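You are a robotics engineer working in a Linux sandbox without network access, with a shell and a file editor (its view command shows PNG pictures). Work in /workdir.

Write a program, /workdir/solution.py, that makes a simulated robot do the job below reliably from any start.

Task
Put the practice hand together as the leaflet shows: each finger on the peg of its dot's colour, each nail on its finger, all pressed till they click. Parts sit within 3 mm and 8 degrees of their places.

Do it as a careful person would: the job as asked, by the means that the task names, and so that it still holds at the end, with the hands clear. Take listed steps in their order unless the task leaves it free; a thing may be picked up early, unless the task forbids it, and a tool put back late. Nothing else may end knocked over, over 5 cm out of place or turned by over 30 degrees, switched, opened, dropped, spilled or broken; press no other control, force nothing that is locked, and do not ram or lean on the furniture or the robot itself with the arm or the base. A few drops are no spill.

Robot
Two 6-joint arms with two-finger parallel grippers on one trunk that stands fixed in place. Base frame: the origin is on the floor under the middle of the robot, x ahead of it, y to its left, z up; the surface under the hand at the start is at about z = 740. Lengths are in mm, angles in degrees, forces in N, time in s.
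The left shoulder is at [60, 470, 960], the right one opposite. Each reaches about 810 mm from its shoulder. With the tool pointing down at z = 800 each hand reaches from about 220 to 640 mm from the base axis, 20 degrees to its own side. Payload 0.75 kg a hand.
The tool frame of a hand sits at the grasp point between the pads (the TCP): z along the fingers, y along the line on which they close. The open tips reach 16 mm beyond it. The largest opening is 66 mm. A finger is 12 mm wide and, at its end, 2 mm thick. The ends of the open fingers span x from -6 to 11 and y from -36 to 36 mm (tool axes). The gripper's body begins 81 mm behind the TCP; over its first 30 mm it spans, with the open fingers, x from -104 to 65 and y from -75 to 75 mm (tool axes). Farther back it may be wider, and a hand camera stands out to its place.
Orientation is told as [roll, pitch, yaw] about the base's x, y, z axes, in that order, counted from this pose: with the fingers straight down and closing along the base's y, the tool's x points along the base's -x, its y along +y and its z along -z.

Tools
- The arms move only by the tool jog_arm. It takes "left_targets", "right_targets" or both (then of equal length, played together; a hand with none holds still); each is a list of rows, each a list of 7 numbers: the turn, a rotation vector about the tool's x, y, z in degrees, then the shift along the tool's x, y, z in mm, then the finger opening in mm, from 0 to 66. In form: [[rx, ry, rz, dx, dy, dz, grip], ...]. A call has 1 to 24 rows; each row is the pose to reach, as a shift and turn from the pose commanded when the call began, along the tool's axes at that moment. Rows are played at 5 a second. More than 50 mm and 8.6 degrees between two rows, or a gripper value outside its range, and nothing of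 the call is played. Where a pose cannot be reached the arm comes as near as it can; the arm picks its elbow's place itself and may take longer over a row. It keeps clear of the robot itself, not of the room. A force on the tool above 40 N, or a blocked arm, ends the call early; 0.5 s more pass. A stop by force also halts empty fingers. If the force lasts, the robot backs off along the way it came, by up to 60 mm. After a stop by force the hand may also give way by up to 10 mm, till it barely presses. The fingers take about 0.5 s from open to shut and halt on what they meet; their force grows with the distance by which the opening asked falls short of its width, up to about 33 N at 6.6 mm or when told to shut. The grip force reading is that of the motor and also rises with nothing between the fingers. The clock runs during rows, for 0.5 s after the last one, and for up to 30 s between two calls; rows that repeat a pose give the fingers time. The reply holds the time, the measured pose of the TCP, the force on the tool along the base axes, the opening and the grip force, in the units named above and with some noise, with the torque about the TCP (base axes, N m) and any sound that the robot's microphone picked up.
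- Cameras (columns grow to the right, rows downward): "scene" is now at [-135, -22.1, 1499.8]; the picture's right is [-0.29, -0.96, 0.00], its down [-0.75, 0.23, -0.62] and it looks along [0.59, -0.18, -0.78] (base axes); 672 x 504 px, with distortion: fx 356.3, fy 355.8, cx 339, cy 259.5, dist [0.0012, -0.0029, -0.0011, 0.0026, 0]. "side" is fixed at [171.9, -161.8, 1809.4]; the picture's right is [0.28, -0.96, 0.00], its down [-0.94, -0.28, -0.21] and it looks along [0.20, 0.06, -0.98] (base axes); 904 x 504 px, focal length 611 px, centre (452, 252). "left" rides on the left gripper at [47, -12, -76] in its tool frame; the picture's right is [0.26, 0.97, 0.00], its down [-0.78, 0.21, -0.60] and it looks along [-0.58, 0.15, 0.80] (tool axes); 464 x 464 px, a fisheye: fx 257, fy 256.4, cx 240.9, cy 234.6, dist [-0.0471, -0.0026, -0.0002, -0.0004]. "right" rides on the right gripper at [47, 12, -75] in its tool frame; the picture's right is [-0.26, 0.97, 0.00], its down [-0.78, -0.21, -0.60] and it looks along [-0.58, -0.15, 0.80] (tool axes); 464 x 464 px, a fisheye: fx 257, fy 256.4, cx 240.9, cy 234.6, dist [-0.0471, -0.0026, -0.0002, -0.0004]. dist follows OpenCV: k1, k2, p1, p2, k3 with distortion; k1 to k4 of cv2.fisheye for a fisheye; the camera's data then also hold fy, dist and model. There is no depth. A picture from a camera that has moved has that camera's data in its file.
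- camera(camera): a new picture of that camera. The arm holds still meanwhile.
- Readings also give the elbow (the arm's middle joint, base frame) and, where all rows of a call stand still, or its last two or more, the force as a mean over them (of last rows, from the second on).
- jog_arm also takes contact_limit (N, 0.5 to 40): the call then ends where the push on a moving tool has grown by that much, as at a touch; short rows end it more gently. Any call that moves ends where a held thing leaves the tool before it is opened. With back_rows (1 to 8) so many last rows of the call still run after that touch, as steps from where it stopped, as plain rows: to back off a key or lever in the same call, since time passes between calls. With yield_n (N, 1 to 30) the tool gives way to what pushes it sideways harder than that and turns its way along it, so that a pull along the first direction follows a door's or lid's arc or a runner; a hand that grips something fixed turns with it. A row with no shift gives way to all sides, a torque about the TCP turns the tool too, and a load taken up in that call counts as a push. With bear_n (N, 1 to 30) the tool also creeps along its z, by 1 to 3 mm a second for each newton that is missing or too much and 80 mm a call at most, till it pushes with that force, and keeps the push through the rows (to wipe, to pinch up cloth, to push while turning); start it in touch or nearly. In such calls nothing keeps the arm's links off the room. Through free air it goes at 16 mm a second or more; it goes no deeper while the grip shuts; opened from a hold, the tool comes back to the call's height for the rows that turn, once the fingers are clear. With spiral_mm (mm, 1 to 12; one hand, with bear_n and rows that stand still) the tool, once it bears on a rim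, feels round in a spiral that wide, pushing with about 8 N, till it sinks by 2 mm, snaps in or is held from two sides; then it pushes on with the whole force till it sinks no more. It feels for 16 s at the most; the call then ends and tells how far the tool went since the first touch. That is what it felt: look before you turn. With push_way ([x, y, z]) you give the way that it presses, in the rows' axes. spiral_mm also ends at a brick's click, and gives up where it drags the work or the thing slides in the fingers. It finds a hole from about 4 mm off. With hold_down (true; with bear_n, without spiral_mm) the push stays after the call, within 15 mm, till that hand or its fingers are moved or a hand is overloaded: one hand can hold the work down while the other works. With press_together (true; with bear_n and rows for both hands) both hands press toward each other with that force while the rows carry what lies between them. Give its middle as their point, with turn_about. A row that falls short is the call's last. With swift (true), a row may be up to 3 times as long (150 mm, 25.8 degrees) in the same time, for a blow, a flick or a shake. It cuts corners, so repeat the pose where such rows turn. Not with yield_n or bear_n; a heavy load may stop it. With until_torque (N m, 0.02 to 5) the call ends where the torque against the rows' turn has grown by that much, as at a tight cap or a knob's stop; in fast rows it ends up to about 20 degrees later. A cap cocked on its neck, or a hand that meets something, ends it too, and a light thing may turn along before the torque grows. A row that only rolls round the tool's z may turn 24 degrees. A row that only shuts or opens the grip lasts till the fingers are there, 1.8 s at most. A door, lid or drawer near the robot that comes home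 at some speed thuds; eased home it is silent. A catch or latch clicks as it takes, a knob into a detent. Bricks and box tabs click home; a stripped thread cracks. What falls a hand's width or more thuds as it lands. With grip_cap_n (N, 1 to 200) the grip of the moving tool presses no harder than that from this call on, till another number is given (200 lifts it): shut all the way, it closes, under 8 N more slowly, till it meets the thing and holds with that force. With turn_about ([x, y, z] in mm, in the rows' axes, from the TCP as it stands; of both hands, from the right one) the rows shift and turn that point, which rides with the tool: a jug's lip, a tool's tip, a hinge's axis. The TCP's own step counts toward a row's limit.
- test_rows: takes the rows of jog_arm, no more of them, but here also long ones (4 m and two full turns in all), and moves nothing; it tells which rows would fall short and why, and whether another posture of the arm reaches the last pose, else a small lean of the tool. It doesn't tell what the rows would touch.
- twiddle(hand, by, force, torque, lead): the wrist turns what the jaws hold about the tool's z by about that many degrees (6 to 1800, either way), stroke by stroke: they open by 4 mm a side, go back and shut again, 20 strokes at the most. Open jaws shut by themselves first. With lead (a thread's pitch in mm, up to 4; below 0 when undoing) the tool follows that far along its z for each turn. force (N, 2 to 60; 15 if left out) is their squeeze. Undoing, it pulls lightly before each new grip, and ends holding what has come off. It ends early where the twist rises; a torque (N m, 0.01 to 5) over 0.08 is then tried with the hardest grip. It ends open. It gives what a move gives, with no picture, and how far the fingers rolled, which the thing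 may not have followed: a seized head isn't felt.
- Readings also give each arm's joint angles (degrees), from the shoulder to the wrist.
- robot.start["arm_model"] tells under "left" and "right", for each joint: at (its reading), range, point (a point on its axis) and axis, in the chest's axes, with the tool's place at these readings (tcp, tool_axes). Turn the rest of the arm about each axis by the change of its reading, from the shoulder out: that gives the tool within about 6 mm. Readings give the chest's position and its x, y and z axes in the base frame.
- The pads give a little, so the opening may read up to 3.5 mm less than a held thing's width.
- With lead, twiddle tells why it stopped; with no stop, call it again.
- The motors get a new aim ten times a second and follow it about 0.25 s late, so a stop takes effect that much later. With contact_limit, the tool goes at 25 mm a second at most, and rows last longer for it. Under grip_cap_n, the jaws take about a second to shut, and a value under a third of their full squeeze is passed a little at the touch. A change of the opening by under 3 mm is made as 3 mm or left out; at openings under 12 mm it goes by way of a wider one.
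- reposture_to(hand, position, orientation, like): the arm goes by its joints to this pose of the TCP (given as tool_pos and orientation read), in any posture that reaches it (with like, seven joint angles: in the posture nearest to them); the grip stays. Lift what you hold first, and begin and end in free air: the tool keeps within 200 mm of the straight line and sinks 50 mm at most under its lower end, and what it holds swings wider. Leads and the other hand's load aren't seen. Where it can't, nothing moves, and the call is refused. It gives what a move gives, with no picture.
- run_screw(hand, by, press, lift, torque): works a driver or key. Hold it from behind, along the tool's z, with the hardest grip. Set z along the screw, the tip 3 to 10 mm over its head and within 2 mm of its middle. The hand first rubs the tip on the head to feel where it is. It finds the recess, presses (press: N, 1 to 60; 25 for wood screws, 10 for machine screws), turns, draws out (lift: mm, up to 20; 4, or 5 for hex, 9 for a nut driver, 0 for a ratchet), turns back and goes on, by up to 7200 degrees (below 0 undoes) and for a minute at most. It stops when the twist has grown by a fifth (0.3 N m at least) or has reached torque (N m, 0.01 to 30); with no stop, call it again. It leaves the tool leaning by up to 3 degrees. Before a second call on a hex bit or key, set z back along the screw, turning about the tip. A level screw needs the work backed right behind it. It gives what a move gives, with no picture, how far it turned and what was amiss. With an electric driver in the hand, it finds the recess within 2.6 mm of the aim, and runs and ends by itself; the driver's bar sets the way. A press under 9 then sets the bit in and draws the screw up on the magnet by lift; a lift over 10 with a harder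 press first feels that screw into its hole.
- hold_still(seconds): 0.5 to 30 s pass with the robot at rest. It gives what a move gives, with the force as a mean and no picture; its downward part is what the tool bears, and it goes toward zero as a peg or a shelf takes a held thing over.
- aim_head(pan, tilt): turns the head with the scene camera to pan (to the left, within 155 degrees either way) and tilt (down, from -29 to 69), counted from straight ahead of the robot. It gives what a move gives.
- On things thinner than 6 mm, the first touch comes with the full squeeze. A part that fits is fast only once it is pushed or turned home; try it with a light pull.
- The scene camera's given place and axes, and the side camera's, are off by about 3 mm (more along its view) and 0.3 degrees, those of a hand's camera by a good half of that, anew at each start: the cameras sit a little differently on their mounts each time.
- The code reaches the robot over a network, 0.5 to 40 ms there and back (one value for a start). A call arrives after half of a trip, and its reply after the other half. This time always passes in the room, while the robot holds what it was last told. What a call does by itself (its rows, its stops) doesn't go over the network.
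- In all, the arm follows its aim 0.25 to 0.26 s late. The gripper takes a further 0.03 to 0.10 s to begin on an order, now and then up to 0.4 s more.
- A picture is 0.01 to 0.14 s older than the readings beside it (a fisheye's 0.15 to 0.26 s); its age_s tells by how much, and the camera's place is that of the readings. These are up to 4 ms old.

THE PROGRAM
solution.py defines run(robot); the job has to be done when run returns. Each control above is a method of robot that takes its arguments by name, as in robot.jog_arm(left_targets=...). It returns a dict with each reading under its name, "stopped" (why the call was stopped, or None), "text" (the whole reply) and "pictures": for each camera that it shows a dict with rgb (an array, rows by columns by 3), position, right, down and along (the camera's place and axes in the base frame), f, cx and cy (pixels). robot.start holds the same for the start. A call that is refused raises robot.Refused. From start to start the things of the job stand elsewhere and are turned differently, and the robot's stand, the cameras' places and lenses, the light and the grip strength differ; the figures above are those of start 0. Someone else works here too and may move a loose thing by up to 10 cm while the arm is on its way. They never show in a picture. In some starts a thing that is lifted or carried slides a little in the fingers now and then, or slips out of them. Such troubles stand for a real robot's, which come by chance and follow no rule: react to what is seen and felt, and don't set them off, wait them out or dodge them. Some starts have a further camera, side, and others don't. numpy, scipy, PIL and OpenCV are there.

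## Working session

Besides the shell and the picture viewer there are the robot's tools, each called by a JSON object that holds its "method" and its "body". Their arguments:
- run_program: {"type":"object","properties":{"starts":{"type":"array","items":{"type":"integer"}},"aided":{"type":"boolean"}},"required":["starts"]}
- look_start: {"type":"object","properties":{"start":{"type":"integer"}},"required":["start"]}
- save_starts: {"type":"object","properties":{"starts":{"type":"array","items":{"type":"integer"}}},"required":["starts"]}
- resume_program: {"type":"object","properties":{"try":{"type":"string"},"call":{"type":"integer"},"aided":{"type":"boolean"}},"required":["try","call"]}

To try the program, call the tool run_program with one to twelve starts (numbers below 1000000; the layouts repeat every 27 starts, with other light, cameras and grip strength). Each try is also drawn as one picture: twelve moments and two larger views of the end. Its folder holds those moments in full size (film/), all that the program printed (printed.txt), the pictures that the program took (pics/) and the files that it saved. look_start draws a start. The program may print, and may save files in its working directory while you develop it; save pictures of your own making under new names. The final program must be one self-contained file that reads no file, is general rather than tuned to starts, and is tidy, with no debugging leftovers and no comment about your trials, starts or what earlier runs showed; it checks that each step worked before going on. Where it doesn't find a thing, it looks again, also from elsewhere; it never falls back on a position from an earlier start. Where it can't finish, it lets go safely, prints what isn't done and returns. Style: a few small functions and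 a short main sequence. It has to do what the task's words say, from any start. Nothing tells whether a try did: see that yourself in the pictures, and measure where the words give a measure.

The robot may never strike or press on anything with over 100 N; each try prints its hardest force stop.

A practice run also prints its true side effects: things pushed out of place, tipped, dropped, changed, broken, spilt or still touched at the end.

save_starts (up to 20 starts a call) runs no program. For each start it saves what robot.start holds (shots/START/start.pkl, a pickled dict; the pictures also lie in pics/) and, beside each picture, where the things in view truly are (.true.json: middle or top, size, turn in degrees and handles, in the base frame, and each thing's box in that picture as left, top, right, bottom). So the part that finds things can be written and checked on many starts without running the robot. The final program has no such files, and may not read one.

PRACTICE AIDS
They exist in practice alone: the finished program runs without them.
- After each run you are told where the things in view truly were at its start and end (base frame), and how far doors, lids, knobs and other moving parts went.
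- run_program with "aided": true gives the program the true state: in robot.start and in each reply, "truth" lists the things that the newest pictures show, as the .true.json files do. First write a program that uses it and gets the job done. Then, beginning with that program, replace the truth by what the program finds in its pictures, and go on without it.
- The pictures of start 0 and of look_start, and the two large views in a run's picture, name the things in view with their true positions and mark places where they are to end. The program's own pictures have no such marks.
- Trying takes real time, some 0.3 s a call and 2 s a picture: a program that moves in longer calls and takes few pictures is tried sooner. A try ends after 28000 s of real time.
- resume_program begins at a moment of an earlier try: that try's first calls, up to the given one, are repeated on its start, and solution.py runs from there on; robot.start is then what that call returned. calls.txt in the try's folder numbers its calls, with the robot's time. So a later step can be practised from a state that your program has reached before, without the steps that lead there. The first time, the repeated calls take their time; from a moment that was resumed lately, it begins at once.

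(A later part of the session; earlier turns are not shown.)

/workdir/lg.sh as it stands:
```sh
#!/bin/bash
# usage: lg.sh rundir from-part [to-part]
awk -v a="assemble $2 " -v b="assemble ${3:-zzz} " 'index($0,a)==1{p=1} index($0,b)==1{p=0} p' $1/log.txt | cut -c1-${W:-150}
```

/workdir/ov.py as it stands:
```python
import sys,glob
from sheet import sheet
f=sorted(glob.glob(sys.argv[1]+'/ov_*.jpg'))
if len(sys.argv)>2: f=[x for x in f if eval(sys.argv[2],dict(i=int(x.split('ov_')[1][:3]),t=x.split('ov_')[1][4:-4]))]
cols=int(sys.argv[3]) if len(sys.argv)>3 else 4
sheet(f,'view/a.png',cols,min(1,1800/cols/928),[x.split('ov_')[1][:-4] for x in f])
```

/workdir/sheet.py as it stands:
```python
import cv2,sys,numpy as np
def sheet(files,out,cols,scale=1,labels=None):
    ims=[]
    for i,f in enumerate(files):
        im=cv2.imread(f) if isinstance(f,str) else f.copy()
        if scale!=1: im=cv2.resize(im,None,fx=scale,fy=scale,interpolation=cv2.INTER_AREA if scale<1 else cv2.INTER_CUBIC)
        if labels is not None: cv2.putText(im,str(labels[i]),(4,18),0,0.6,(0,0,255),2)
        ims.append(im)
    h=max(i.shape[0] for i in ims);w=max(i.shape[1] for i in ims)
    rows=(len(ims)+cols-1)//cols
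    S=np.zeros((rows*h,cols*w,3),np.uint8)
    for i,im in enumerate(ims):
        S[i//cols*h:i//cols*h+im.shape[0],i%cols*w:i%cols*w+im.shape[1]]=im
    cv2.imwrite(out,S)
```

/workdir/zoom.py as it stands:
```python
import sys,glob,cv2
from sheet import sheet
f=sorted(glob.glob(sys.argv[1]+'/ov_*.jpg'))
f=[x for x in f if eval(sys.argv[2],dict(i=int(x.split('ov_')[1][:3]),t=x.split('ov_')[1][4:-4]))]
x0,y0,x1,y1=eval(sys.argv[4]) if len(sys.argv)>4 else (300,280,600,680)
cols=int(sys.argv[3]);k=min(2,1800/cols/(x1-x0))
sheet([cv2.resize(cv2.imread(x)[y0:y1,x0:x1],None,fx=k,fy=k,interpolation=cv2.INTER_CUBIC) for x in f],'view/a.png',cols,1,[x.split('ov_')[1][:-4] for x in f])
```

{"method": "run_program", "body": {"starts": [1000,1001,1002,1003,1004,1005,1006,1007,1008,1009,1010,1011]}}

```text
start 1000: the program ran to its end; ended at 1196 s after 715 calls; force stops 0; side effects: none; picture: runs/031_start1000/film.png
truly, at the start (base frame, mm): practice thumb middle [248.0, 152.0, 748.0], turned -140.0 degrees; red false nail middle [415.0, -537.0, 768.0], turned 4.0 degrees; practice index finger middle [509.0, -42.0, 748.0], turned 111.0 degrees; pink false nail middle [346.0, -441.0, 768.0], turned -34.0 degrees; practice middle finger middle [377.0, 195.0, 748.0], turned -28.0 degrees; white false nail middle [392.0, -506.0, 768.0], turned -50.0 degrees; practice ring finger middle [527.0, 46.0, 748.0], turned 56.0 degrees; purple false nail middle [438.0, -570.0, 768.0], turned -66.0 degrees; practice little finger middle [408.0, -17.0, 748.0], turned 29.0 degrees; teal false nail middle [368.0, -472.0, 768.0], turned -82.0 degrees; practice hand base middle [370.0, -250.0, 766.0], turned -90.0 degrees
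truly, at the end (base frame, mm): practice thumb middle [386.0, -170.0, 762.0], turned -90.0 degrees; red false nail middle [372.0, -147.0, 764.0], turned -90.0 degrees; practice index finger middle [319.0, -213.0, 762.0], turned -90.0 degrees; pink false nail middle [346.0, -441.0, 768.0], turned -34.0 degrees; practice middle finger middle [306.0, -245.0, 762.0], turned -90.0 degrees; white false nail middle [392.0, -506.0, 768.0], turned -50.0 degrees; practice ring finger middle [312.0, -279.0, 762.0], turned -90.0 degrees; purple false nail middle [276.0, -286.0, 764.0], turned -89.0 degrees; practice little finger middle [331.0, -308.0, 762.0], turned -90.0 degrees; teal false nail middle [305.0, -321.0, 764.0], turned -92.0 degrees; nail holder middle [397.0, -503.0, 755.0], turned -54.0 degrees
middle: the middle finger is not where it was
white: the nail holder is not where it was
white: the white nail is not on its post
white: the white nail is not on its post
white: the white nail is not on its post
white: the white nail is not on its post
white: the white nail is not on its post
white: the white nail is not on its post
pink: the pink nail is not on its post
pink: the pink nail is not on its post
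pink: the pink nail is not on its post
pink: the pink nail is not on its post
pink: the pink nail is not on its post
pink: the pink nail is not on its post
pink: the pink nail is not on its post
purple: the nail holder is not where it was
purple: the nail holder is not where it was
white: the nail holder is not where it was
white: the nail holder is not where it was
white: the nail holder is not where it was
white: the nail holder is not where it was
white: the nail holder is not where it was
white: the nail holder is not where it was
white: the nail holder is not where it was
pink: the nail holder is not where it was
pink: the nail holder is not where it was
pink: the nail holder is not where it was
pink: the nail holder is not where it was
pink: the nail holder is not where it was
pink: the nail holder is not where it was
pink: the nail holder is not where it was
not done: white, pink

start 1001: the program ran to its end; ended at 1289 s after 698 calls; force stops 0; side effects: none; picture: runs/031_start1001/film.png
truly, at the start (base frame, mm): practice thumb middle [639.0, 135.0, 748.0], turned 174.0 degrees; red false nail middle [336.0, -493.0, 768.0], turned -66.0 degrees; practice index finger middle [320.0, 290.0, 748.0], turned 127.0 degrees; pink false nail middle [401.0, -394.0, 768.0], turned -104.0 degrees; practice middle finger middle [327.0, 123.0, 748.0], turned 9.0 degrees; white false nail middle [356.0, -460.0, 768.0], turned -120.0 degrees; practice ring finger middle [506.0, 89.0, 748.0], turned -137.0 degrees; purple false nail middle [312.0, -526.0, 768.0], turned -136.0 degrees; practice little finger middle [408.0, 95.0, 748.0], turned -68.0 degrees; teal false nail middle [380.0, -426.0, 768.0], turned -152.0 degrees; practice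 hand base middle [470.0, -150.0, 766.0], turned -90.0 degrees
truly, at the end (base frame, mm): practice thumb middle [486.0, -70.0, 762.0], turned -91.0 degrees; red false nail middle [473.0, -47.0, 764.0], turned -90.0 degrees; practice index finger middle [419.0, -113.0, 762.0], turned -90.0 degrees; pink false nail middle [387.0, -102.0, 764.0], turned -90.0 degrees; practice middle finger middle [406.0, -146.0, 762.0], turned -90.0 degrees; white false nail middle [366.0, -142.0, 764.0], turned -90.0 degrees; practice ring finger middle [412.0, -179.0, 762.0], turned -90.0 degrees; purple false nail middle [376.0, -186.0, 764.0], turned -90.0 degrees; practice little finger middle [430.0, -207.0, 762.0], turned -90.0 degrees; teal false nail middle [405.0, -221.0, 764.0], turned -91.0 degrees; nail holder middle [364.0, -461.0, 755.0], turned -125.0 degrees
index: the jaws missed the part
all ten parts are in place and have clicked

start 1002: the program ran to its end; ended at 3416 s after 1486 calls; force stops 0; side effects: trainer ring nail is still touched; picture: runs/031_start1002/film.png
truly, at the start (base frame, mm): practice thumb middle [520.0, -171.0, 748.0], turned -174.0 degrees; red false nail middle [495.0, -725.0, 768.0], turned -27.0 degrees; practice index finger middle [579.0, 145.0, 748.0], turned 145.0 degrees; pink false nail middle [484.0, -607.0, 768.0], turned -65.0 degrees; practice middle finger middle [356.0, 58.0, 748.0], turned -153.0 degrees; white false nail middle [491.0, -687.0, 768.0], turned -81.0 degrees; practice ring finger middle [403.0, -65.0, 748.0], turned 79.0 degrees; purple false nail middle [498.0, -765.0, 768.0], turned -97.0 degrees; practice little finger middle [559.0, -51.0, 748.0], turned 120.0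 degrees; teal false nail middle [488.0, -646.0, 768.0], turned -113.0 degrees; practice hand base middle [470.0, -350.0, 766.0], turned -90.0 degrees
truly, at the end (base frame, mm): practice thumb middle [487.0, -270.0, 762.0], turned -90.0 degrees; red false nail middle [473.0, -247.0, 764.0], turned -90.0 degrees; practice index finger middle [420.0, -313.0, 762.0], turned -90.0 degrees; pink false nail middle [388.0, -302.0, 764.0], turned -89.0 degrees; practice middle finger middle [407.0, -344.0, 762.0], turned -92.0 degrees; white false nail middle [367.0, -340.0, 764.0], turned -91.0 degrees; practice ring finger middle [413.0, -379.0, 763.0], turned -90.0 degrees; purple false nail middle [377.0, -389.0, 823.0], turned -88.0 degrees; practice little finger middle [431.0, -407.0, 762.0], turned -90.0 degrees; teal false nail middle [406.0, -420.0, 764.0], turned -91.0 degrees; practice hand base middle [471.0, -350.0, 766.0], turned -90.0 degrees; nail holder middle [493.0, -683.0, 755.0], turned -85.0 degrees; practice hand leaflet middle [772.0, -462.0, 873.0], turned -101.0 degrees
purple: the part does not go into its seat
purple: the part does not go into its seat
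purple: the part does not go into its seat
purple: the part does not go into its seat
purple: the part does not go into its seat
purple: the part does not go into its seat
purple: the part does not go into its seat
clearing away: there is no room to lay the part down
clearing away: there is no room to lay the part down
clearing away: there is no room to lay the part down
clearing away: there is no room to lay the part down
clearing away: there is no room to lay the part down
clearing away: there is no room to lay the part down
not done: purple

start 1003: the program ran to its end; ended at 2427 s after 1275 calls; force stops 0; side effects: none; picture: runs/031_start1003/film.png
truly, at the start (base frame, mm): practice thumb middle [284.0, 144.0, 748.0], turned 180.0 degrees; red false nail middle [282.0, -490.0, 768.0], turned -39.0 degrees; practice index finger middle [477.0, 283.0, 748.0], turned -57.0 degrees; pink false nail middle [295.0, -372.0, 768.0], turned -77.0 degrees; practice middle finger middle [235.0, -100.0, 748.0], turned -153.0 degrees; white false nail middle [285.0, -451.0, 768.0], turned -93.0 degrees; practice ring finger middle [422.0, 98.0, 748.0], turned 115.0 degrees; purple false nail middle [276.0, -530.0, 768.0], turned -109.0 degrees; practice little finger middle [435.0, -21.0, 748.0], turned 99.0 degrees; teal false nail middle [291.0, -410.0, 768.0], turned -125.0 degrees; practice hand base middle [420.0, -200.0, 766.0], turned -90.0 degrees; practice hand leaflet middle [696.0, -95.0, 873.0], turned -100.0 degrees; nail holder middle [291.0, -451.0, 755.0], turned -97.0 degrees
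truly, at the end (base frame, mm): practice thumb middle [436.0, -120.0, 762.0], turned -90.0 degrees; red false nail middle [422.0, -97.0, 764.0], turned -90.0 degrees; practice index finger middle [369.0, -164.0, 762.0], turned -90.0 degrees; pink false nail middle [337.0, -152.0, 764.0], turned -90.0 degrees; practice middle finger middle [324.0, -20.0, 749.0], turned -91.0 degrees; white false nail middle [287.0, -446.0, 768.0], turned -87.0 degrees; practice ring finger middle [362.0, -229.0, 762.0], turned -90.0 degrees; purple false nail middle [326.0, -237.0, 764.0], turned -90.0 degrees; practice little finger middle [381.0, -257.0, 762.0], turned -90.0 degrees; teal false nail middle [355.0, -271.0, 764.0], turned -91.0 degrees; nail holder middle [293.0, -446.0, 755.0], turned -97.0 degrees
middle: the part slipped out of the jaws
middle: the middle finger is not to be seen
middle: the middle finger is not to be seen
middle: the middle finger is not to be seen
middle: the middle finger is not to be seen
middle: the middle finger is not to be seen
middle: the middle finger is not to be seen
middle: the middle finger is not to be seen
middle: the middle finger is not to be seen
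middle: the middle finger is not to be seen
middle: the middle finger is not to be seen
middle: the middle finger is not to be seen
middle: the middle finger is not to be seen
middle: the middle finger is not to be seen
not done: middle, white

start 1004: the program ran to its end; ended at 1114 s after 642 calls; force stops 0; side effects: none; picture: runs/031_start1004/film.png
truly, at the start (base frame, mm): practice thumb middle [621.0, -66.0, 748.0], turned -143.0 degrees; red false nail middle [474.0, -668.0, 768.0], turned -23.0 degrees; practice index finger middle [337.0, 158.0, 748.0], turned 89.0 degrees; pink false nail middle [454.0, -551.0, 768.0], turned -61.0 degrees; practice middle finger middle [516.0, -98.0, 748.0], turned 58.0 degrees; white false nail middle [466.0, -630.0, 768.0], turned -77.0 degrees; practice ring finger middle [378.0, 27.0, 748.0], turned -77.0 degrees; purple false nail middle [479.0, -708.0, 768.0], turned -93.0 degrees; practice little finger middle [295.0, -124.0, 748.0], turned 64.0 degrees; teal false nail middle [460.0, -590.0, 768.0], turned -109.0 degrees; practice hand base middle [470.0, -300.0, 766.0], turned -90.0 degrees; practice hand leaflet middle [798.0, -380.0, 873.0], turned -86.0 degrees; nail holder middle [472.0, -629.0, 755.0], turned -81.0 degrees
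truly, at the end (base frame, mm): practice thumb middle [486.0, -220.0, 762.0], turned -90.0 degrees; red false nail middle [472.0, -198.0, 764.0], turned -89.0 degrees; practice index finger middle [419.0, -263.0, 762.0], turned -90.0 degrees; pink false nail middle [387.0, -252.0, 764.0], turned -91.0 degrees; practice middle finger middle [406.0, -296.0, 762.0], turned -90.0 degrees; white false nail middle [366.0, -293.0, 764.0], turned -91.0 degrees; practice ring finger middle [412.0, -329.0, 762.0], turned -90.0 degrees; purple false nail middle [376.0, -337.0, 764.0], turned -90.0 degrees; practice little finger middle [431.0, -358.0, 762.0], turned -90.0 degrees; teal false nail middle [405.0, -371.0, 764.0], turned -92.0 degrees; nail holder middle [470.0, -625.0, 755.0], turned -81.0 degrees
all ten parts are in place and have clicked

start 1005: the program ran to its end; ended at 2205 s after 1153 calls; force stops 0; side effects: none; picture: runs/031_start1005/film.png
truly, at the start (base frame, mm): practice thumb middle [409.0, 86.0, 748.0], turned -116.0 degrees; red false nail middle [316.0, -627.0, 768.0], turned -50.0 degrees; practice index finger middle [415.0, -93.0, 748.0], turned -70.0 degrees; pink false nail middle [352.0, -513.0, 768.0], turned -88.0 degrees; practice middle finger middle [595.0, -110.0, 748.0], turned -53.0 degrees; white false nail middle [327.0, -589.0, 768.0], turned -104.0 degrees; practice ring finger middle [515.0, -54.0, 748.0], turned -4.0 degrees; purple false nail middle [303.0, -664.0, 768.0], turned -120.0 degrees; practice little finger middle [263.0, -106.0, 748.0], turned -22.0 degrees; teal false nail middle [340.0, -550.0, 768.0], turned -136.0 degrees; practice hand base middle [470.0, -300.0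, 766.0], turned -90.0 degrees; nail holder middle [333.0, -590.0, 755.0], turned -108.0 degrees
truly, at the end (base frame, mm): practice thumb middle [486.0, -220.0, 762.0], turned -92.0 degrees; red false nail middle [473.0, -197.0, 764.0], turned -92.0 degrees; practice index finger middle [419.0, -263.0, 762.0], turned -91.0 degrees; pink false nail middle [388.0, -251.0, 764.0], turned -90.0 degrees; practice middle finger middle [431.0, -141.0, 748.0], turned 49.0 degrees; white false nail middle [330.0, -589.0, 768.0], turned -104.0 degrees; practice ring finger middle [412.0, -329.0, 762.0], turned -90.0 degrees; purple false nail middle [376.0, -337.0, 764.0], turned -90.0 degrees; practice little finger middle [431.0, -358.0, 762.0], turned -90.0 degrees; teal false nail middle [405.0, -371.0, 764.0], turned -90.0 degrees; nail holder middle [335.0, -590.0, 755.0], turned -108.0 degrees
thumb: the thumb finger is not where it was
middle: the part slipped out of the jaws
middle: the middle finger is not to be seen
middle: the middle finger is not to be seen
middle: the middle finger is not to be seen
middle: the middle finger is not to be seen
middle: the middle finger is not to be seen
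middle: the middle finger is not to be seen
middle: the middle finger is not to be seen
middle: the middle finger is not to be seen
middle: the middle finger is not to be seen
middle: the middle finger is not to be seen
middle: the middle finger is not to be seen
middle: the middle finger is not to be seen
middle: the middle finger is not to be seen
not done: middle, white

start 1006: the program ran to its end; ended at 1137 s after 644 calls; force stops 0; side effects: none; picture: runs/031_start1006/film.png
truly, at the start (base frame, mm): practice thumb middle [324.0, -13.0, 748.0], turned -26.0 degrees; red false nail middle [521.0, -546.0, 768.0], turned -1.0 degrees; practice index finger middle [300.0, 192.0, 748.0], turned 42.0 degrees; pink false nail middle [460.0, -444.0, 768.0], turned -39.0 degrees; practice middle finger middle [407.0, -12.0, 748.0], turned -7.0 degrees; white false nail middle [500.0, -512.0, 768.0], turned -55.0 degrees; practice ring finger middle [561.0, 158.0, 748.0], turned 49.0 degrees; purple false nail middle [541.0, -580.0, 768.0], turned -71.0 degrees; practice little finger middle [478.0, 271.0, 748.0], turned 152.0 degrees; teal false nail middle [480.0, -477.0, 768.0], turned -87.0 degrees; practice hand base middle [470.0, -200.0, 766.0], turned -90.0 degrees
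truly, at the end (base frame, mm): practice thumb middle [486.0, -120.0, 762.0], turned -92.0 degrees; red false nail middle [473.0, -97.0, 764.0], turned -92.0 degrees; practice index finger middle [420.0, -163.0, 762.0], turned -90.0 degrees; pink false nail middle [388.0, -151.0, 764.0], turned -90.0 degrees; practice middle finger middle [406.0, -196.0, 762.0], turned -90.0 degrees; white false nail middle [366.0, -193.0, 764.0], turned -90.0 degrees; practice ring finger middle [412.0, -228.0, 762.0], turned -91.0 degrees; purple false nail middle [376.0, -236.0, 764.0], turned -91.0 degrees; practice little finger middle [431.0, -258.0, 762.0], turned -90.0 degrees; teal false nail middle [405.0, -271.0, 764.0], turned -90.0 degrees
all ten parts are in place and have clicked

start 1007: the program ran to its end; ended at 1237 s after 663 calls; force stops 0; side effects: none; picture: runs/031_start1007/film.png
truly, at the start (base frame, mm): practice thumb middle [472.0, 9.0, 748.0], turned 18.0 degrees; red false nail middle [332.0, -543.0, 768.0], turned -69.0 degrees; practice index finger middle [350.0, 205.0, 748.0], turned -127.0 degrees; pink false nail middle [403.0, -447.0, 768.0], turned -107.0 degrees; practice middle finger middle [316.0, 6.0, 748.0], turned 106.0 degrees; white false nail middle [355.0, -511.0, 768.0], turned -123.0 degrees; practice ring finger middle [470.0, 158.0, 748.0], turned 132.0 degrees; purple false nail middle [308.0, -575.0, 768.0], turned -139.0 degrees; practice little finger middle [319.0, 80.0, 748.0], turned 115.0 degrees; teal false nail middle [380.0, -479.0, 768.0], turned -155.0 degrees; practice hand base middle [420.0, -200.0, 766.0], turned -90.0 degrees
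truly, at the end (base frame, mm): practice thumb middle [436.0, -120.0, 762.0], turned -90.0 degrees; red false nail middle [423.0, -97.0, 764.0], turned -91.0 degrees; practice index finger middle [369.0, -164.0, 762.0], turned -90.0 degrees; pink false nail middle [337.0, -152.0, 764.0], turned -89.0 degrees; practice middle finger middle [356.0, -196.0, 762.0], turned -90.0 degrees; white false nail middle [316.0, -193.0, 764.0], turned -90.0 degrees; practice ring finger middle [362.0, -229.0, 762.0], turned -90.0 degrees; purple false nail middle [326.0, -236.0, 764.0], turned -94.0 degrees; practice little finger middle [381.0, -258.0, 762.0], turned -90.0 degrees; teal false nail middle [355.0, -271.0, 764.0], turned -90.0 degrees; nail holder middle [362.0, -512.0, 755.0], turned -126.0 degrees
thumb: the thumb finger lies out of reach
thumb: the thumb finger lies out of reach
thumb: the thumb finger lies out of reach
thumb: the thumb finger lies out of reach
thumb: the thumb finger lies out of reach
thumb: the thumb finger lies out of reach
thumb: the thumb finger lies out of reach
index: the index finger lies out of reach
index: the index finger lies out of reach
index: the index finger lies out of reach
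index: the index finger lies out of reach
index: the index finger lies out of reach
index: the index finger lies out of reach
index: the index finger lies out of reach
all ten parts are in place and have clicked

start 1008: the program ran to its end; ended at 1344 s after 718 calls; force stops 0; side effects: none; picture: runs/031_start1008/film.png
truly, at the start (base frame, mm): practice thumb middle [467.0, 107.0, 748.0], turned 164.0 degrees; red false nail middle [340.0, -485.0, 768.0], turned -33.0 degrees; practice index finger middle [357.0, 312.0, 748.0], turned 7.0 degrees; pink false nail middle [341.0, -366.0, 768.0], turned -71.0 degrees; practice middle finger middle [291.0, 109.0, 748.0], turned 21.0 degrees; white false nail middle [339.0, -446.0, 768.0], turned -87.0 degrees; practice ring finger middle [254.0, 248.0, 748.0], turned 171.0 degrees; purple false nail middle [338.0, -525.0, 768.0], turned -103.0 degrees; practice little finger middle [378.0, 64.0, 748.0], turned 149.0 degrees; teal false nail middle [341.0, -405.0, 768.0], turned -119.0 degrees; practice hand base middle [420.0, -150.0, 766.0], turned -90.0 degrees
truly, at the end (base frame, mm): practice thumb middle [436.0, -70.0, 762.0], turned -90.0 degrees; red false nail middle [422.0, -48.0, 764.0], turned -92.0 degrees; practice index finger middle [369.0, -113.0, 762.0], turned -90.0 degrees; pink false nail middle [337.0, -102.0, 764.0], turned -90.0 degrees; practice middle finger middle [356.0, -146.0, 762.0], turned -89.0 degrees; white false nail middle [316.0, -143.0, 764.0], turned -89.0 degrees; practice ring finger middle [362.0, -179.0, 762.0], turned -90.0 degrees; purple false nail middle [326.0, -186.0, 764.0], turned -90.0 degrees; practice little finger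 middle [381.0, -208.0, 762.0], turned -90.0 degrees; teal false nail middle [355.0, -221.0, 764.0], turned -91.0 degrees; nail holder middle [347.0, -443.0, 755.0], turned -91.0 degrees
thumb: the thumb finger lies out of reach
thumb: the thumb finger lies out of reach
thumb: the thumb finger lies out of reach
thumb: the thumb finger lies out of reach
thumb: the thumb finger lies out of reach
thumb: the thumb finger lies out of reach
thumb: the thumb finger lies out of reach
index: the index finger lies out of reach
index: the index finger lies out of reach
index: the index finger lies out of reach
index: the index finger lies out of reach
index: the index finger lies out of reach
index: the index finger lies out of reach
index: the index finger lies out of reach
all ten parts are in place and have clicked

start 1009: the program ran to its end; ended at 1108 s after 619 calls; force stops 0; side effects: none; picture: runs/031_start1009/film.png
truly, at the start (base frame, mm): practice thumb middle [462.0, -66.0, 748.0], turned -90.0 degrees; red false nail middle [354.0, -639.0, 768.0], turned -16.0 degrees; practice index finger middle [593.0, 63.0, 748.0], turned 9.0 degrees; pink false nail middle [321.0, -524.0, 768.0], turned -54.0 degrees; practice middle finger middle [398.0, 49.0, 748.0], turned -2.0 degrees; white false nail middle [342.0, -601.0, 768.0], turned -70.0 degrees; practice ring finger middle [551.0, -126.0, 748.0], turned -78.0 degrees; purple false nail middle [364.0, -677.0, 768.0], turned -86.0 degrees; practice little finger middle [415.0, 171.0, 748.0], turned 50.0 degrees; teal false nail middle [332.0, -562.0, 768.0], turned -102.0 degrees; practice hand base middle [420.0, -300.0, 766.0], turned -90.0 degrees
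truly, at the end (base frame, mm): practice thumb middle [436.0, -220.0, 762.0], turned -88.0 degrees; red false nail middle [421.0, -198.0, 764.0], turned -88.0 degrees; practice index finger middle [369.0, -264.0, 762.0], turned -90.0 degrees; pink false nail middle [337.0, -252.0, 764.0], turned -90.0 degrees; practice middle finger middle [356.0, -295.0, 762.0], turned -90.0 degrees; white false nail middle [316.0, -292.0, 764.0], turned -91.0 degrees; practice ring finger middle [362.0, -329.0, 762.0], turned -90.0 degrees; purple false nail middle [326.0, -336.0, 764.0], turned -91.0 degrees; practice little finger middle [381.0, -358.0, 762.0], turned -90.0 degrees; teal false nail middle [355.0, -371.0, 764.0], turned -90.0 degrees; nail holder middle [350.0, -598.0, 755.0], turned -74.0 degrees
thumb: the thumb finger is not where it was
thumb: the thumb finger is not where it was
all ten parts are in place and have clicked

start 1010: the program ran to its end; ended at 1215 s after 699 calls; force stops 0; side effects: none; picture: runs/031_start1010/film.png
truly, at the start (base frame, mm): practice thumb middle [425.0, 89.0, 748.0], turned 106.0 degrees; red false nail middle [443.0, -610.0, 768.0], turned -52.0 degrees; practice index finger middle [421.0, 244.0, 748.0], turned 144.0 degrees; pink false nail middle [482.0, -498.0, 768.0], turned -90.0 degrees; practice middle finger middle [235.0, 44.0, 748.0], turned 86.0 degrees; white false nail middle [455.0, -573.0, 768.0], turned -106.0 degrees; practice ring finger middle [525.0, 80.0, 748.0], turned 22.0 degrees; purple false nail middle [428.0, -647.0, 768.0], turned -122.0 degrees; practice little finger middle [534.0, -35.0, 748.0], turned 119.0 degrees; teal false nail middle [469.0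, -534.0, 768.0], turned -138.0 degrees; practice hand base middle [420.0, -250.0, 766.0], turned -90.0 degrees
truly, at the end (base frame, mm): practice thumb middle [436.0, -170.0, 762.0], turned -90.0 degrees; red false nail middle [422.0, -148.0, 764.0], turned -90.0 degrees; practice index finger middle [369.0, -213.0, 762.0], turned -90.0 degrees; pink false nail middle [337.0, -202.0, 764.0], turned -90.0 degrees; practice middle finger middle [356.0, -246.0, 762.0], turned -90.0 degrees; white false nail middle [316.0, -243.0, 764.0], turned -90.0 degrees; practice ring finger middle [362.0, -279.0, 762.0], turned -90.0 degrees; purple false nail middle [326.0, -287.0, 764.0], turned -90.0 degrees; practice little finger middle [381.0, -308.0, 762.0], turned -90.0 degrees; teal false nail middle [347.0, -302.0, 759.0], turned 137.0 degrees; nail holder middle [456.0, -574.0, 755.0], turned -110.0 degrees
ring: the ring finger is not where it was
teal: the part slipped out of the jaws
teal: the teal nail is not on its post
teal: the teal nail is not on its post
teal: the teal nail is not on its post
teal: the teal nail is not on its post
teal: the teal nail is not on its post
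teal: the teal nail is not on its post
teal: the teal nail is not on its post
teal: the teal nail is not on its post
teal: the teal nail is not on its post
teal: the teal nail is not on its post
teal: the teal nail is not on its post
teal: the teal nail is not on its post
teal: the teal nail is not on its post
not done: teal

start 1011: the program ran to its end; ended at 1290 s after 735 calls; force stops 1, the hardest at 41 N; side effects: none; picture: runs/031_start1011/film.png
truly, at the start (base frame, mm): practice thumb middle [473.0, 64.0, 748.0], turned 128.0 degrees; red false nail middle [286.0, -533.0, 768.0], turned -54.0 degrees; practice index finger middle [343.0, 223.0, 748.0], turned -86.0 degrees; pink false nail middle [330.0, -422.0, 768.0], turned -92.0 degrees; practice middle finger middle [238.0, 16.0, 748.0], turned -49.0 degrees; white false nail middle [300.0, -496.0, 768.0], turned -108.0 degrees; practice ring finger middle [238.0, 124.0, 748.0], turned -83.0 degrees; purple false nail middle [270.0, -569.0, 768.0], turned -124.0 degrees; practice little finger middle [348.0, 46.0, 748.0], turned 99.0 degrees; teal false nail middle [316.0, -458.0, 768.0], turned -140.0 degrees; practice hand base middle [420.0, -200.0, 766.0], turned -90.0 degrees; practice hand leaflet middle [739.0, -124.0, 873.0], turned -101.0 degrees
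truly, at the end (base frame, mm): practice thumb middle [435.0, -121.0, 762.0], turned -89.0 degrees; red false nail middle [393.0, -17.0, 745.0], turned 102.0 degrees; practice index finger middle [369.0, -164.0, 762.0], turned -90.0 degrees; pink false nail middle [337.0, -153.0, 764.0], turned -90.0 degrees; practice middle finger middle [356.0, -196.0, 762.0], turned -90.0 degrees; white false nail middle [316.0, -193.0, 764.0], turned -89.0 degrees; practice ring finger middle [362.0, -229.0, 762.0], turned -90.0 degrees; purple false nail middle [326.0, -236.0, 764.0], turned -91.0 degrees; practice little finger middle [380.0, -258.0, 762.0], turned -90.0 degrees; teal false nail middle [355.0, -271.0, 764.0], turned -92.0 degrees; nail holder middle [308.0, -494.0, 755.0], turned -112.0 degrees
red: the red nail is not on its post
red: the red nail is not on its post
red: the red nail is not on its post
red: the red nail is not on its post
red: the red nail is not on its post
red: the red nail is not on its post
red: the red nail is not on its post
red: the red nail is not on its post
red: the red nail is not on its post
red: the red nail is not on its post
red: the red nail is not on its post
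red: the red nail is not on its post
red: the red nail is not on its post
not done: red
```

```bash
cd /workdir; W=170 ./lg.sh runs/031_start1000 white pink | head -24; echo; W=200 ./lg.sh runs/031_start1001 index middle | head -30; echo;  W=170 ./lg.sh runs/031_start1007 thumb index | head -24;  W=170 ./lg.sh runs/031_start1008 thumb index | head -16
```

```text
assemble white call 359 clock 664.1 real 525
fetch_nail white call 359 clock 664.1 real 525
   [76] find_holder other 0.06 n249 [ 0.09 -0.46  1.14  0.01 -0.01 -0.08]
TROUBLE the nail holder is not where it was call 361
   rectangle 52 0.23 [ 396.5  -505.59  740.      0.      0.     39.  ]
   rectangle 250 0.19 [ 370. -244.  740.    0.    0.    0.]
   [77] survey base 0.84 n224 [ 0.24 -2.81  0.    0.01 -0.   -0.07]
fetch_nail white call 366 clock 674.1 real 532
   [78] find_holder other 0.66 n256 [-1.17 -0.54  1.07 -0.12 -0.18  0.58]
   [79] find_holder other 0.65 n258 [-1.41  1.04  0.15  0.01 -0.1   0.13]
TROUBLE the white nail is not on its post call 370
   rectangle 52 0.24 [ 402.23 -502.01  740.      0.      0.     30.  ]
   rectangle 250 0.19 [ 370. -244.  740.    0.    0.    0.]
   [80] survey base 0.87 n224 [ 0.19 -2.75  0.    0.01 -0.01 -0.09]
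fetch_nail white call 375 clock 686.8 real 541
   [81] find_holder other 0.69 n292 [-0.29 -0.11  1.61 -0.13 -0.15  1.53]
   [82] find_holder other 0.65 n260 [-1.    1.09 -0.26 -0.02 -0.12  0.15]
TROUBLE the white nail is not on its post call 379
   rectangle 52 0.27 [ 396.5  -505.59  740.      0.      0.     39.  ]
   rectangle 250 0.19 [ 370. -244.  740.    0.    0.    0.]
   [83] survey base 0.83 n224 [ 0.22 -2.77  0.    0.01 -0.01 -0.06]
fetch_nail white call 384 clock 699.4 real 552
   [84] find_holder other 0.68 n266 [-1.35  0.69  1.49 -0.15 -0.15  0.67]
   [85] find_holder other 0.67 n279 [-1.2   0.98 -0.05  0.01 -0.1   0.01]

assemble index call 95 clock 178.4 real 140
   rectangle 52 0.38 [ 367.76 -466.46  740.      0.      0.    -33.  ]
   rectangle 250 0.15 [ 477.12 -156.17  740.      0.      0.      3.  ]
   [24] survey base 0.95 n136 [-1.46  4.84  0.01 -0.   -0.02 -3.07]
fetch_finger index call 99 clock 186.4 real 145
locate_finger index call 99 clock 186.4 real 145
   [25] locate_finger index 0.53 n77 [-2.56 -2.83 -0.52  0.    0.   -2.88]
   [25] locate_finger index 0.88 n77 [-0.93 -0.43 -0.12  0.03  0.02 -1.46]
   at [ 286.52  279.96  739.88   -0.     -0.   -163.02]
relay index call 101 clock 190.9 real 148
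plan_relay index call 101 clock 190.9 real 148
   plan left [-31.26   0.    19.3    0.     0.     0.  ] 30.0 [290.  60. 740.   0.   0.  90.]
pick_finger index left call 101 clock 190.9 real 149
   [26] pick_finger index 1.00 n131 [-0.28  0.41  0.01  0.04 -0.05 -0.01]
   [27] pick_finger index 0.99 n154 [-0.38 -0.57 -0.09  0.05 -0.08  0.16]
take_hold left call 106 clock 200.1 real 155
   width 16.3 off [-0.27 -0.37  0.48  0.    0.03  0.09]
put_down left call 112 clock 213.3 real 163
locate_finger index call 118 clock 230.7 real 176
   [28] locate_finger index 0.77 n52 [ 3.52  0.15  0.07 -0.01 -0.    1.13]
   [28] locate_finger index 0.45 n51 [-1.27  2.06  0.11 -0.   -0.    1.98]
   [28] locate_finger index 0.99 n70 [-1.13 -0.48 -1.34 -0.02 -0.01 -0.7 ]
   at [293.48  57.27 738.66   0.     0.    89.3 ]
pick_finger index right call 122 clock 242.9 real 183
   [29] pick_finger index 1.00 n101 [ 0.05  0.45 -0.73 -0.01 -0.02  0.16]
   [30] pick_finger index 0.99 n117 [ 1.02 -0.35  0.13 -0.01 -0.03 -0.04]
take_hold right call 127 clock 249.5 real 188
TROUBLE the jaws missed the part call 133
   rectangle 52 0.39 [ 367.76 -466.46  740.      0.      0.    -33.  ]
   rectangle 250 0.16 [ 476. -154.  740.    0.    0.    0.]

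assemble thumb call 2 clock None real 2
   rectangle 52 0.31 [ 364.57 -512.39  740.      0.      0.    -36.  ]
   rectangle 250 0.27 [ 424. -196.  740.    0.    0.    0.]
   [2] survey base 0.96 n122 [-0.38 -1.79  0.    0.   -0.   -0.41]
fetch_finger thumb call 7 clock 12.2 real 9
locate_finger thumb call 7 clock 12.2 real 9
calibrate right call 7 clock 12.2 real 9
   [3] calibrate base 0.98 n435 [ 0.86  1.39 -1.31  0.71  1.94  0.36]
   [4] calibrate base 0.99 n461 [ 0.48  0.16 -0.18 -0.1   0.15 -0.01]
   [5] calibrate base 0.99 n444 [ 0.44 -0.34 -0.2  -0.    0.04 -0.08]
   [6] calibrate base 0.98 n478 [ 0.   -0.29 -0.03  0.08 -0.05  0.07]
   [7] locate_finger thumb 1.00 n64 [-2.14  0.03  0.62  0.   -0.01 -0.32]
   at [494.15  28.43 740.62   0.     0.    49.88]
relay thumb call 17 clock 30.0 real 23
plan_relay thumb call 17 clock 30.0 real 23
TROUBLE the thumb finger lies out of reach call 17
   rectangle 52 0.3 [ 364.57 -512.39  740.      0.      0.    -36.  ]
   rectangle 250 0.26 [ 424. -196.  740.    0.    0.    0.]
   [8] survey base 0.96 n122 [-0.33 -1.79  0.    0.   -0.   -0.39]
fetch_finger thumb call 21 clock 38.4 real 31
locate_finger thumb call 21 clock 38.4 real 31
   [9] locate_finger thumb 1.00 n64 [-2.67  0.06  0.8  -0.   -0.01 -0.47]
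   at [494.39  28.37 740.8    0.     0.    49.72]
relay thumb call 23 clock 44.3 real 35
assemble thumb call 2 clock None real 1
   rectangle 52 0.4 [ 342. -450.  740.    0.    0.    0.]
   rectangle 250 0.25 [ 418. -152.  740.    0.    0.    0.]
   [2] survey base 0.99 n127 [ 0.43  1.66  0.   -0.   -0.   -0.24]
fetch_finger thumb call 7 clock 11.0 real 8
locate_finger thumb call 7 clock 11.0 real 8
calibrate right call 7 clock 11.0 real 8
   [3] calibrate base 0.95 n428 [ 1.2  -1.21 -0.16 -0.65 -0.74 -2.13]
   [4] calibrate base 0.95 n439 [ 0.96 -0.01 -0.28 -0.2   0.04 -0.14]
   [5] calibrate base 0.95 n447 [-0.33 -0.05 -0.02  0.25  0.04  0.03]
   [6] calibrate base 0.97 n479 [-0.28  0.52  0.38  0.05  0.04  0.08]
   [7] locate_finger thumb 0.42 n52 [-2.56 -0.31 -0.64 -0.    0.01 -0.94]
   [7] locate_finger thumb 0.96 n49 [-1.85  0.25  0.78 -0.    0.03 -1.51]
   at [ 437.01   98.13  740.78   -0.     -0.   -164.41]
relay thumb call 17 clock 28.5 real 21
plan_relay thumb call 17 clock 28.5 real 21
```

```bash
cd /workdir; W=230 ./lg.sh runs/031_start1003 middle ring | head -32; echo; W=230 ./lg.sh runs/031_start1005 middle ring | head -36; echo;  W=230 ./lg.sh runs/031_start1010 teal purple | head -24
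```

```text
assemble middle call 201 clock 353.6 real 288
   rectangle 52 0.41 [ 286.49 -460.97  740.      0.      0.     -6.  ]
   rectangle 250 0.22 [ 418. -206.  740.    0.    0.    0.]
   [43] survey base 0.98 n180 [-0.34 -0.98  0.01 -0.01 -0.   -0.35]
fetch_finger middle call 204 clock 360.1 real 292
locate_finger middle call 204 clock 360.1 real 292
   [44] locate_finger middle 0.59 n76 [-4.51 -1.81 -0.24 -0.   -0.   -1.62]
   [44] locate_finger middle 0.95 n74 [-0.98 -0.25 -0.35  0.02  0.04 -0.94]
   at [ 255.09 -138.73  739.65    0.      0.    -67.44]
relay middle call 206 clock 365.5 real 296
plan_relay middle call 206 clock 365.5 real 296
   plan right [-11.7   0.   19.3   0.    0.    0. ] 30.0 [290. -30. 740.   0.   0. -60.]
pick_finger middle right call 206 clock 365.5 real 296
   [45] pick_finger middle 0.95 n164 [ 0.77 -0.35  0.32 -0.08 -0.02  0.06]
   [46] pick_finger middle 0.94 n185 [-0.34 -0.42  0.12 -0.13 -0.05 -0.03]
take_hold right call 212 clock 376.0 real 303
       214 ['move', 'creep'] [249.8, -126.6, 761.0] F [-0.5, 0.5, 0.9] w 30.0 ['right hand out of reach, approached as far as the arm can: row 7 (row 7: the arm would meet the robo']
   width 17.0 off [-0.74 -0.44  2.26  0.08 -0.11  0.62]
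put_down right call 219 clock 390.6 real 313
locate_finger middle call 224 clock 401.0 real 321
   [47] locate_finger middle 0.56 n84 [-3.22 -1.82 -0.57 -0.    0.   -1.77]
   [47] locate_finger middle 0.95 n84 [-0.49 -0.33 -0.14  0.02  0.04 -0.56]
   at [290.13 -29.87 739.86   0.     0.   -59.59]
pick_finger middle right call 227 clock 407.6 real 325
   [48] pick_finger middle 0.92 n158 [ 0.71 -0.36  0.18 -0.12 -0.05 -0.23]
   [49] pick_finger middle 0.91 n176 [ 1.04 -0.38 -0.08 -0.07 -0.07  0.03]
take_hold right call 232 clock 416.6 real 331
   width 17.2 off [ 0.28  0.12  0.57 -0.11  0.02  0.09]
lower_into_place middle call 237 clock 426.5 real 338
       238 ['move', 'travel'] [306.2, -73.4, 822.7] F [0.1, -0.6, -0.6] w 0.0 ['stopped in row 5 (right hand): the held thing left the tool; the commanded pose is now the measured ']
TROUBLE the part slipped out of the jaws call 238
   rectangle 52 0.42 [ 286.49 -460.97  740.      0.      0.     -6.  ]

assemble middle call 155 clock 272.5 real 213
   rectangle 52 0.41 [ 339.47 -590.85  740.      0.      0.    -18.  ]
   rectangle 250 0.19 [ 475.14 -301.78  740.      0.      0.     -3.  ]
   [38] survey base 0.98 n183 [-0.37  1.96  0.01 -0.01 -0.01  3.19]
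fetch_finger middle call 158 clock 278.7 real 218
locate_finger middle call 158 clock 278.7 real 218
   [39] locate_finger middle 1.00 n79 [-2.62 -0.04  0.18 -0.01 -0.03 -0.43]
   at [628.75 -90.88 740.18   0.     0.    33.26]
relay middle call 160 clock 284.3 real 222
plan_relay middle call 160 clock 284.3 real 222
   plan right [-45.21   0.    21.27   0.   -30.     0.  ] 30.0 [470. -90. 740.   0.   0.   0.]
pick_finger middle right call 160 clock 284.3 real 222
   [40] pick_finger middle 0.96 n118 [ 0.33 -0.32 -0.07 -0.03  0.   -0.05]
   [41] pick_finger middle 0.91 n133 [ 1.01 -0.42 -0.76 -0.05  0.01 -0.03]
take_hold right call 165 clock 290.6 real 226
   width 15.6 off [ 0.28 -0.5  -0.59 -0.09 -0.16 -0.02]
put_down right call 168 clock 297.7 real 231
locate_finger middle call 173 clock 308.8 real 238
   [42] locate_finger middle 0.73 n67 [-4.14 -1.66 -1.48  0.   -0.02  0.11]
   [42] locate_finger middle 0.50 n66 [-2.41  1.43 -0.38 -0.   -0.02 -0.31]
   [42] locate_finger middle 0.54 n79 [-3.09  2.87  0.19 -0.01  0.02  3.54]
   [42] locate_finger middle 1.00 n82 [-3.09 -0.08  0.69  0.01 -0.03  0.37]
   at [471.26 -90.08 740.69   0.     0.     0.37]
pick_finger middle right call 175 clock 312.8 real 241
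   [43] pick_finger middle 0.99 n152 [-0.08 -0.37 -1.06 -0.11 -0.06 -0.01]
   [44] pick_finger middle 0.98 n175 [ 0.95 -0.47  0.26 -0.07 -0.05  0.09]
take_hold right call 180 clock 319.0 real 246
   width 17.3 off [-0.27 -0.31 -0.4  -0.14  0.13  0.04]
lower_into_place middle call 185 clock 329.3 real 253
       186 ['move', 'travel'] [440.6, -152.5, 820.2] F [0.3, 0.8, -0.2] w 0.0 ['stopped in row 5 (right hand): the held thing left the tool; the commanded pose is now the measured ']
TROUBLE the part slipped out of the jaws call 186
   rectangle 52 0.4 [ 339.47 -590.85  740.      0.      0.    -18.  ]
   rectangle 250 0.19 [ 475.24 -299.78  740.      0.      0.     -3.  ]
   [45] survey base 0.97 n183 [-0.34 -0.02  0.01 -0.01 -0.01  3.19]
fetch_finger middle call 191 clock 338.9 real 259
locate_finger middle call 191 clock 338.9 real 259

assemble teal call 522 clock 954.1 real 782
fetch_nail teal call 522 clock 954.1 real 782
   [109] find_holder other 0.98 n193 [ 0.23  0.84  0.38 -0.6   0.12 -0.46]
   [110] find_holder other 0.96 n189 [ 1.16  0.39  0.2  -0.58  0.16  0.01]
   [111] find_holder other 0.97 n189 [ 0.09  0.16 -0.14 -0.52  0.11  0.01]
take_hold right call 528 clock 962.5 real 788
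   width 12.8 off [ 0.35 -0.39 -0.03  0.13  0.12 -0.11]
lower_into_place teal call 533 clock 972.6 real 796
   [112] sight teal 1.00 n34 [-0.42  0.53  0.25 -0.   -0.96  0.09]
   [112] find_hand base 0.99 n457 [ 1.2   0.54 -0.87 -0.16  0.07  0.19]
   [112] find_hand base 0.99 n456 [-0.    0.01  0.01 -0.04  0.06  0.  ]
   [112] find_play other 0.98 n44 [-0.03 -0.03 -0.   -0.   -0.    0.05]
      miss [ 1.79  0.71 44.72  0.36 -1.54 -0.18] hold [-0.21 -0.1  -1.28  0.13  0.84 -0.2 ]
   [113] sight teal 1.00 n34 [-0.05  0.03  0.13  0.03 -0.    0.22]
   [113] find_hand base 0.96 n435 [ 0.36  0.35  0.09  0.05  0.03 -0.05]
   [113] find_play other 0.83 n52 [-0.03 -0.08  0.01  0.   -0.   -0.01]
      miss [ 0.29  0.63 24.91 -0.08 -0.17  0.02] hold [-0.17 -0.14 -1.41  0.11  0.84 -0.43]
       538 ['move', 'creep'] [362.6, -318.6, 796.0] F [0.2, 0.3, 2.2] w 0.0 ['stopped in row 8 (right hand): the held thing left the tool; the commanded pose is now the measured ']
TROUBLE the part slipped out of the jaws call 538
   rectangle 52 0.39 [ 454.47 -570.46  740.      0.      0.    -21.  ]
   rectangle 250 0.26 [ 418. -250.  740.    0.    0.    0.]
   [114] survey base 0.94 n236 [ 0.55  0.83 -0.    0.01  0.01 -0.06]
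fetch_nail teal call 543 clock 987.4 real 808
   [115] find_holder other 0.73 n164 [ 0.47  0.59 -0.35 -0.23  0.07 -0.65]
```

```bash
cd /workdir; W=230 ./lg.sh runs/031_start1011 red teal | head -64
```

```text
assemble red call 452 clock 815.5 real 660
fetch_nail red call 452 clock 815.5 real 660
   [96] find_holder other 0.95 n224 [ 0.68  0.9  -0.51 -0.49 -0.17 -0.07]
   [97] find_holder other 0.97 n241 [ 0.34  1.39  0.25 -0.55 -0.07 -0.02]
   [98] find_holder other 0.96 n247 [ 0.35  1.09 -0.15 -0.47 -0.07 -0.01]
take_hold right call 458 clock 823.3 real 666
   width 17.9 off [-0.93 -0.4  -1.33  0.09 -0.22 -0.18]
lower_into_place red call 467 clock 844.2 real 680
   [99] sight red 0.97 n38 [ 0.94  0.06  0.13  0.   -1.11 -0.13]
   [99] find_hand base 0.95 n394 [ 1.28  0.25 -0.47 -0.   -0.23  0.05]
   [99] find_hand base 0.95 n394 [ 0.01 -0.01 -0.04  0.07 -0.23 -0.  ]
   [99] find_play other 0.90 n51 [-0.14  0.01  0.   -0.   -0.    0.06]
      miss [ 7.32  0.78 45.66  0.13 -2.52 -0.7 ] hold [-2.98  0.38 -2.38  0.09  1.33 -0.05]
   [100] sight red 0.97 n38 [-0.08  0.12  0.14 -0.07 -0.29 -0.09]
   [100] find_hand base 0.95 n386 [-0.44 -0.15 -0.54  0.09 -0.17 -0.03]
   [100] find_play other 0.90 n59 [-0.12 -0.03  0.01 -0.   -0.    0.18]
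      miss [ 4.62  2.12 28.    0.4  -1.17 -1.14] hold [-2.91  0.26 -2.51  0.16  1.61  0.04]
   [101] sight red 0.97 n38 [-0.12  0.01  0.12  0.02  0.04 -0.06]
   [101] find_hand base 0.94 n358 [ 0.25  0.51  0.61  0.07 -0.21  0.03]
   [101] find_play other 0.83 n54 [ 0.03 -0.    0.01 -0.    0.   -0.8 ]
      miss [ 0.49 -0.22 12.51  0.02 -0.01  0.85] hold [-2.79  0.25 -2.63  0.14  1.58  0.1 ]
   [102] sight red 0.97 n38 [-0.01  0.02  0.14 -0.06 -0.19 -0.04]
   [102] find_hand base 0.96 n350 [-0.21 -0.15  0.21  0.14 -0.21  0.07]
   [102] find_play other 1.00 n50 [ 0.08 -0.1   0.01  0.    0.    0.74]
      miss [ 0.2   0.79  9.41 -0.19 -0.27 -1.35] hold [-2.79  0.24 -2.76  0.2   1.77  0.14]
   [103] sight red 0.97 n38 [-0.03 -0.02  0.06 -0.06  0.15 -0.01]
   [103] find_hand base 0.92 n358 [ 0.12  0.13 -0.06  0.13 -0.22 -0.13]
   [103] find_play other 0.89 n53 [ 0.06 -0.11  0.01  0.    0.   -0.14]
      miss [-0.18 -0.61  9.48 -0.24  0.29  0.03] hold [-2.75  0.26 -2.83  0.26  1.62  0.15]
       487 ['move', 'lower_into_place'] [426.4, -100.4, 785.9] F [-0.5, -1.0, 4.9] w 17.9 ['heard: pop']
       488 ['feel', 'lower_into_place'] [425.0, -102.0, 786.5] F [-3.2, -3.3, -0.1] w 17.9 ['the right tool went since the first touch: [-1.4, -1.6, 0.5]', 'heard: snap', 'stopped in row 3 (right hand): it sank and bears again, or
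   [104] sight red 1.00 n38 [-0.01  0.01  0.13 -0.07 -0.38 -0.13]
   [104] find_hand base 0.94 n355 [ 0.64  0.72  1.54  0.16 -0.31  0.07]
   [104] find_play other 0.91 n53 [ 0.1  -0.16  0.02  0.    0.    0.38]
      miss [ 0.67 -0.32  4.94  1.01  0.03 -0.76] hold [-2.76  0.25 -2.94  0.32  2.    0.28]
   [105] sight red 0.97 n38 [-0.01 -0.03  0.07 -0.03 -0.1  -0.15]
   [105] find_hand base 0.93 n369 [-0.75 -0.9  -1.59  0.05 -0.25  0.05]
   [105] find_play other 0.95 n64 [ 0.02 -0.09  0.01  0.    0.    0.22]
      miss [-0.18  1.46 10.57  0.3  -0.1  -0.47] hold [-2.76  0.28 -3.01  0.35  2.11  0.43]
   [106] sight red 1.00 n38 [-0.05  0.    0.04  0.01  0.28 -0.09]
   [106] find_hand base 0.95 n365 [-0.4  -0.04 -0.11  0.12 -0.18 -0.03]
   [106] find_play other 0.93 n58 [ 0.08 -0.13  0.01  0.    0.   -0.24]
      miss [-0.65  0.07  9.34  0.14  0.38  0.42] hold [-2.7   0.27 -3.06  0.34  1.83  0.52]
       505 ['feel', 'lower_into_place'] [424.4, -103.3, 781.8] F [3.4, 4.5, 4.7] w 17.9 ['the right tool went since the first touch: [-1.2, -1.7, -4.0]']
       506 ['relax', 'feel'] [424.4, -103.3, 781.9] F [1.3, 1.7, 3.2] w 17.9 
   [107] sight red 0.97 n38 [-0.02 -0.03  0.   -0.1   0.25 -0.12]
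   [107] find_hand base 0.92 n360 [ 0.36 -0.08 -0.09  0.2  -0.16  0.06]
   [107] find_play other 0.93 n55 [ 0.08 -0.18  0.02  0.    0.   -0.72]
      miss [ 0.91 -0.44  2.21  0.81  0.64 -0.57] hold [-2.66  0.3  -3.08  0.43  1.58  0.64]
let_go red right call 507 clock 928.5 real 770
press_home red call 509 clock 933.7 real 775
       517 ['press', 'press_home'] [426.0, -105.0, 790.5] F [-9.4, -13.6, 25.3] w 16.8 
       518 ['press', 'press_home'] [426.1, -105.0, 790.5] F [-7.6, -11.0, 30.5] w 16.8 
       519 ['press', 'press_home'] [426.5, -104.9, 790.5] F [-10.6, -13.3, 34.0] w 16.8 
       520 ['press', 'press_home'] [424.5, -106.1, 782.1] F [-2.3, -2.9, 1.0] w 0.0 ['stopped in row 4 (right hand): the force on the tool passed its limit at 41 N (the readings are from']
       521 ['press', 'press_home'] [424.9, -105.7, 782.2] F [-0.7, 0.2, -1.5] w 0.0 
is_in_place red call 522 clock 955.8 real 803
   [108] find_hand base 0.92 n345 [ 1.3   0.29  0.49 -0.03 -0.11  0.16]
   [108] find_hand base 0.92 n345 [-0.   -0.05 -0.04  0.1  -0.17 -0.03]
   [108] find_play other 0.94 n54 [-0.02 -0.    0.    0.    0.   -0.24]
   [108] is_in_place red 0.51 n41 [ 3.12  0.27  0.55 -0.05  0.08 -1.74]
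   -> False clicks 7 of 7 []
   rectangle 52 0.44 [ 307.81 -494.88  740.      0.      0.    -21.  ]
   rectangle 250 0.2 [ 421.4  -201.15  740.      0.      0.      3.  ]
```

```bash
cd /workdir; sed -n '503,523p' runs/031_start1011/calls.txt | cut -c1-330; python3 zoom.py runs/031_start1011 'i in (103,104,105,106,107,108)' 6 '(300,300,620,680)'; cp view/a.png view/b.png; python3 ov.py runs/031_start1011 'i in (107,108)' 2
```

```text
503 909.1 s jog_arm
504 911.1 s jog_arm
505 927.8 s jog_arm
506 928.5 s reposture_to
507 928.5 s camera
508 931.5 s jog_arm
509 933.7 s jog_arm
510 935.2 s jog_arm
511 937.9 s jog_arm
512 939.9 s jog_arm
513 941.6 s jog_arm
514 943.7 s jog_arm
515 945.4 s jog_arm
516 947.6 s jog_arm
517 948.9 s jog_arm
518 950.2 s jog_arm
519 951.5 s jog_arm
520 952.8 s jog_arm
521 953.7 s jog_arm
522 955.8 s jog_arm
523 957.6 s jog_arm
```

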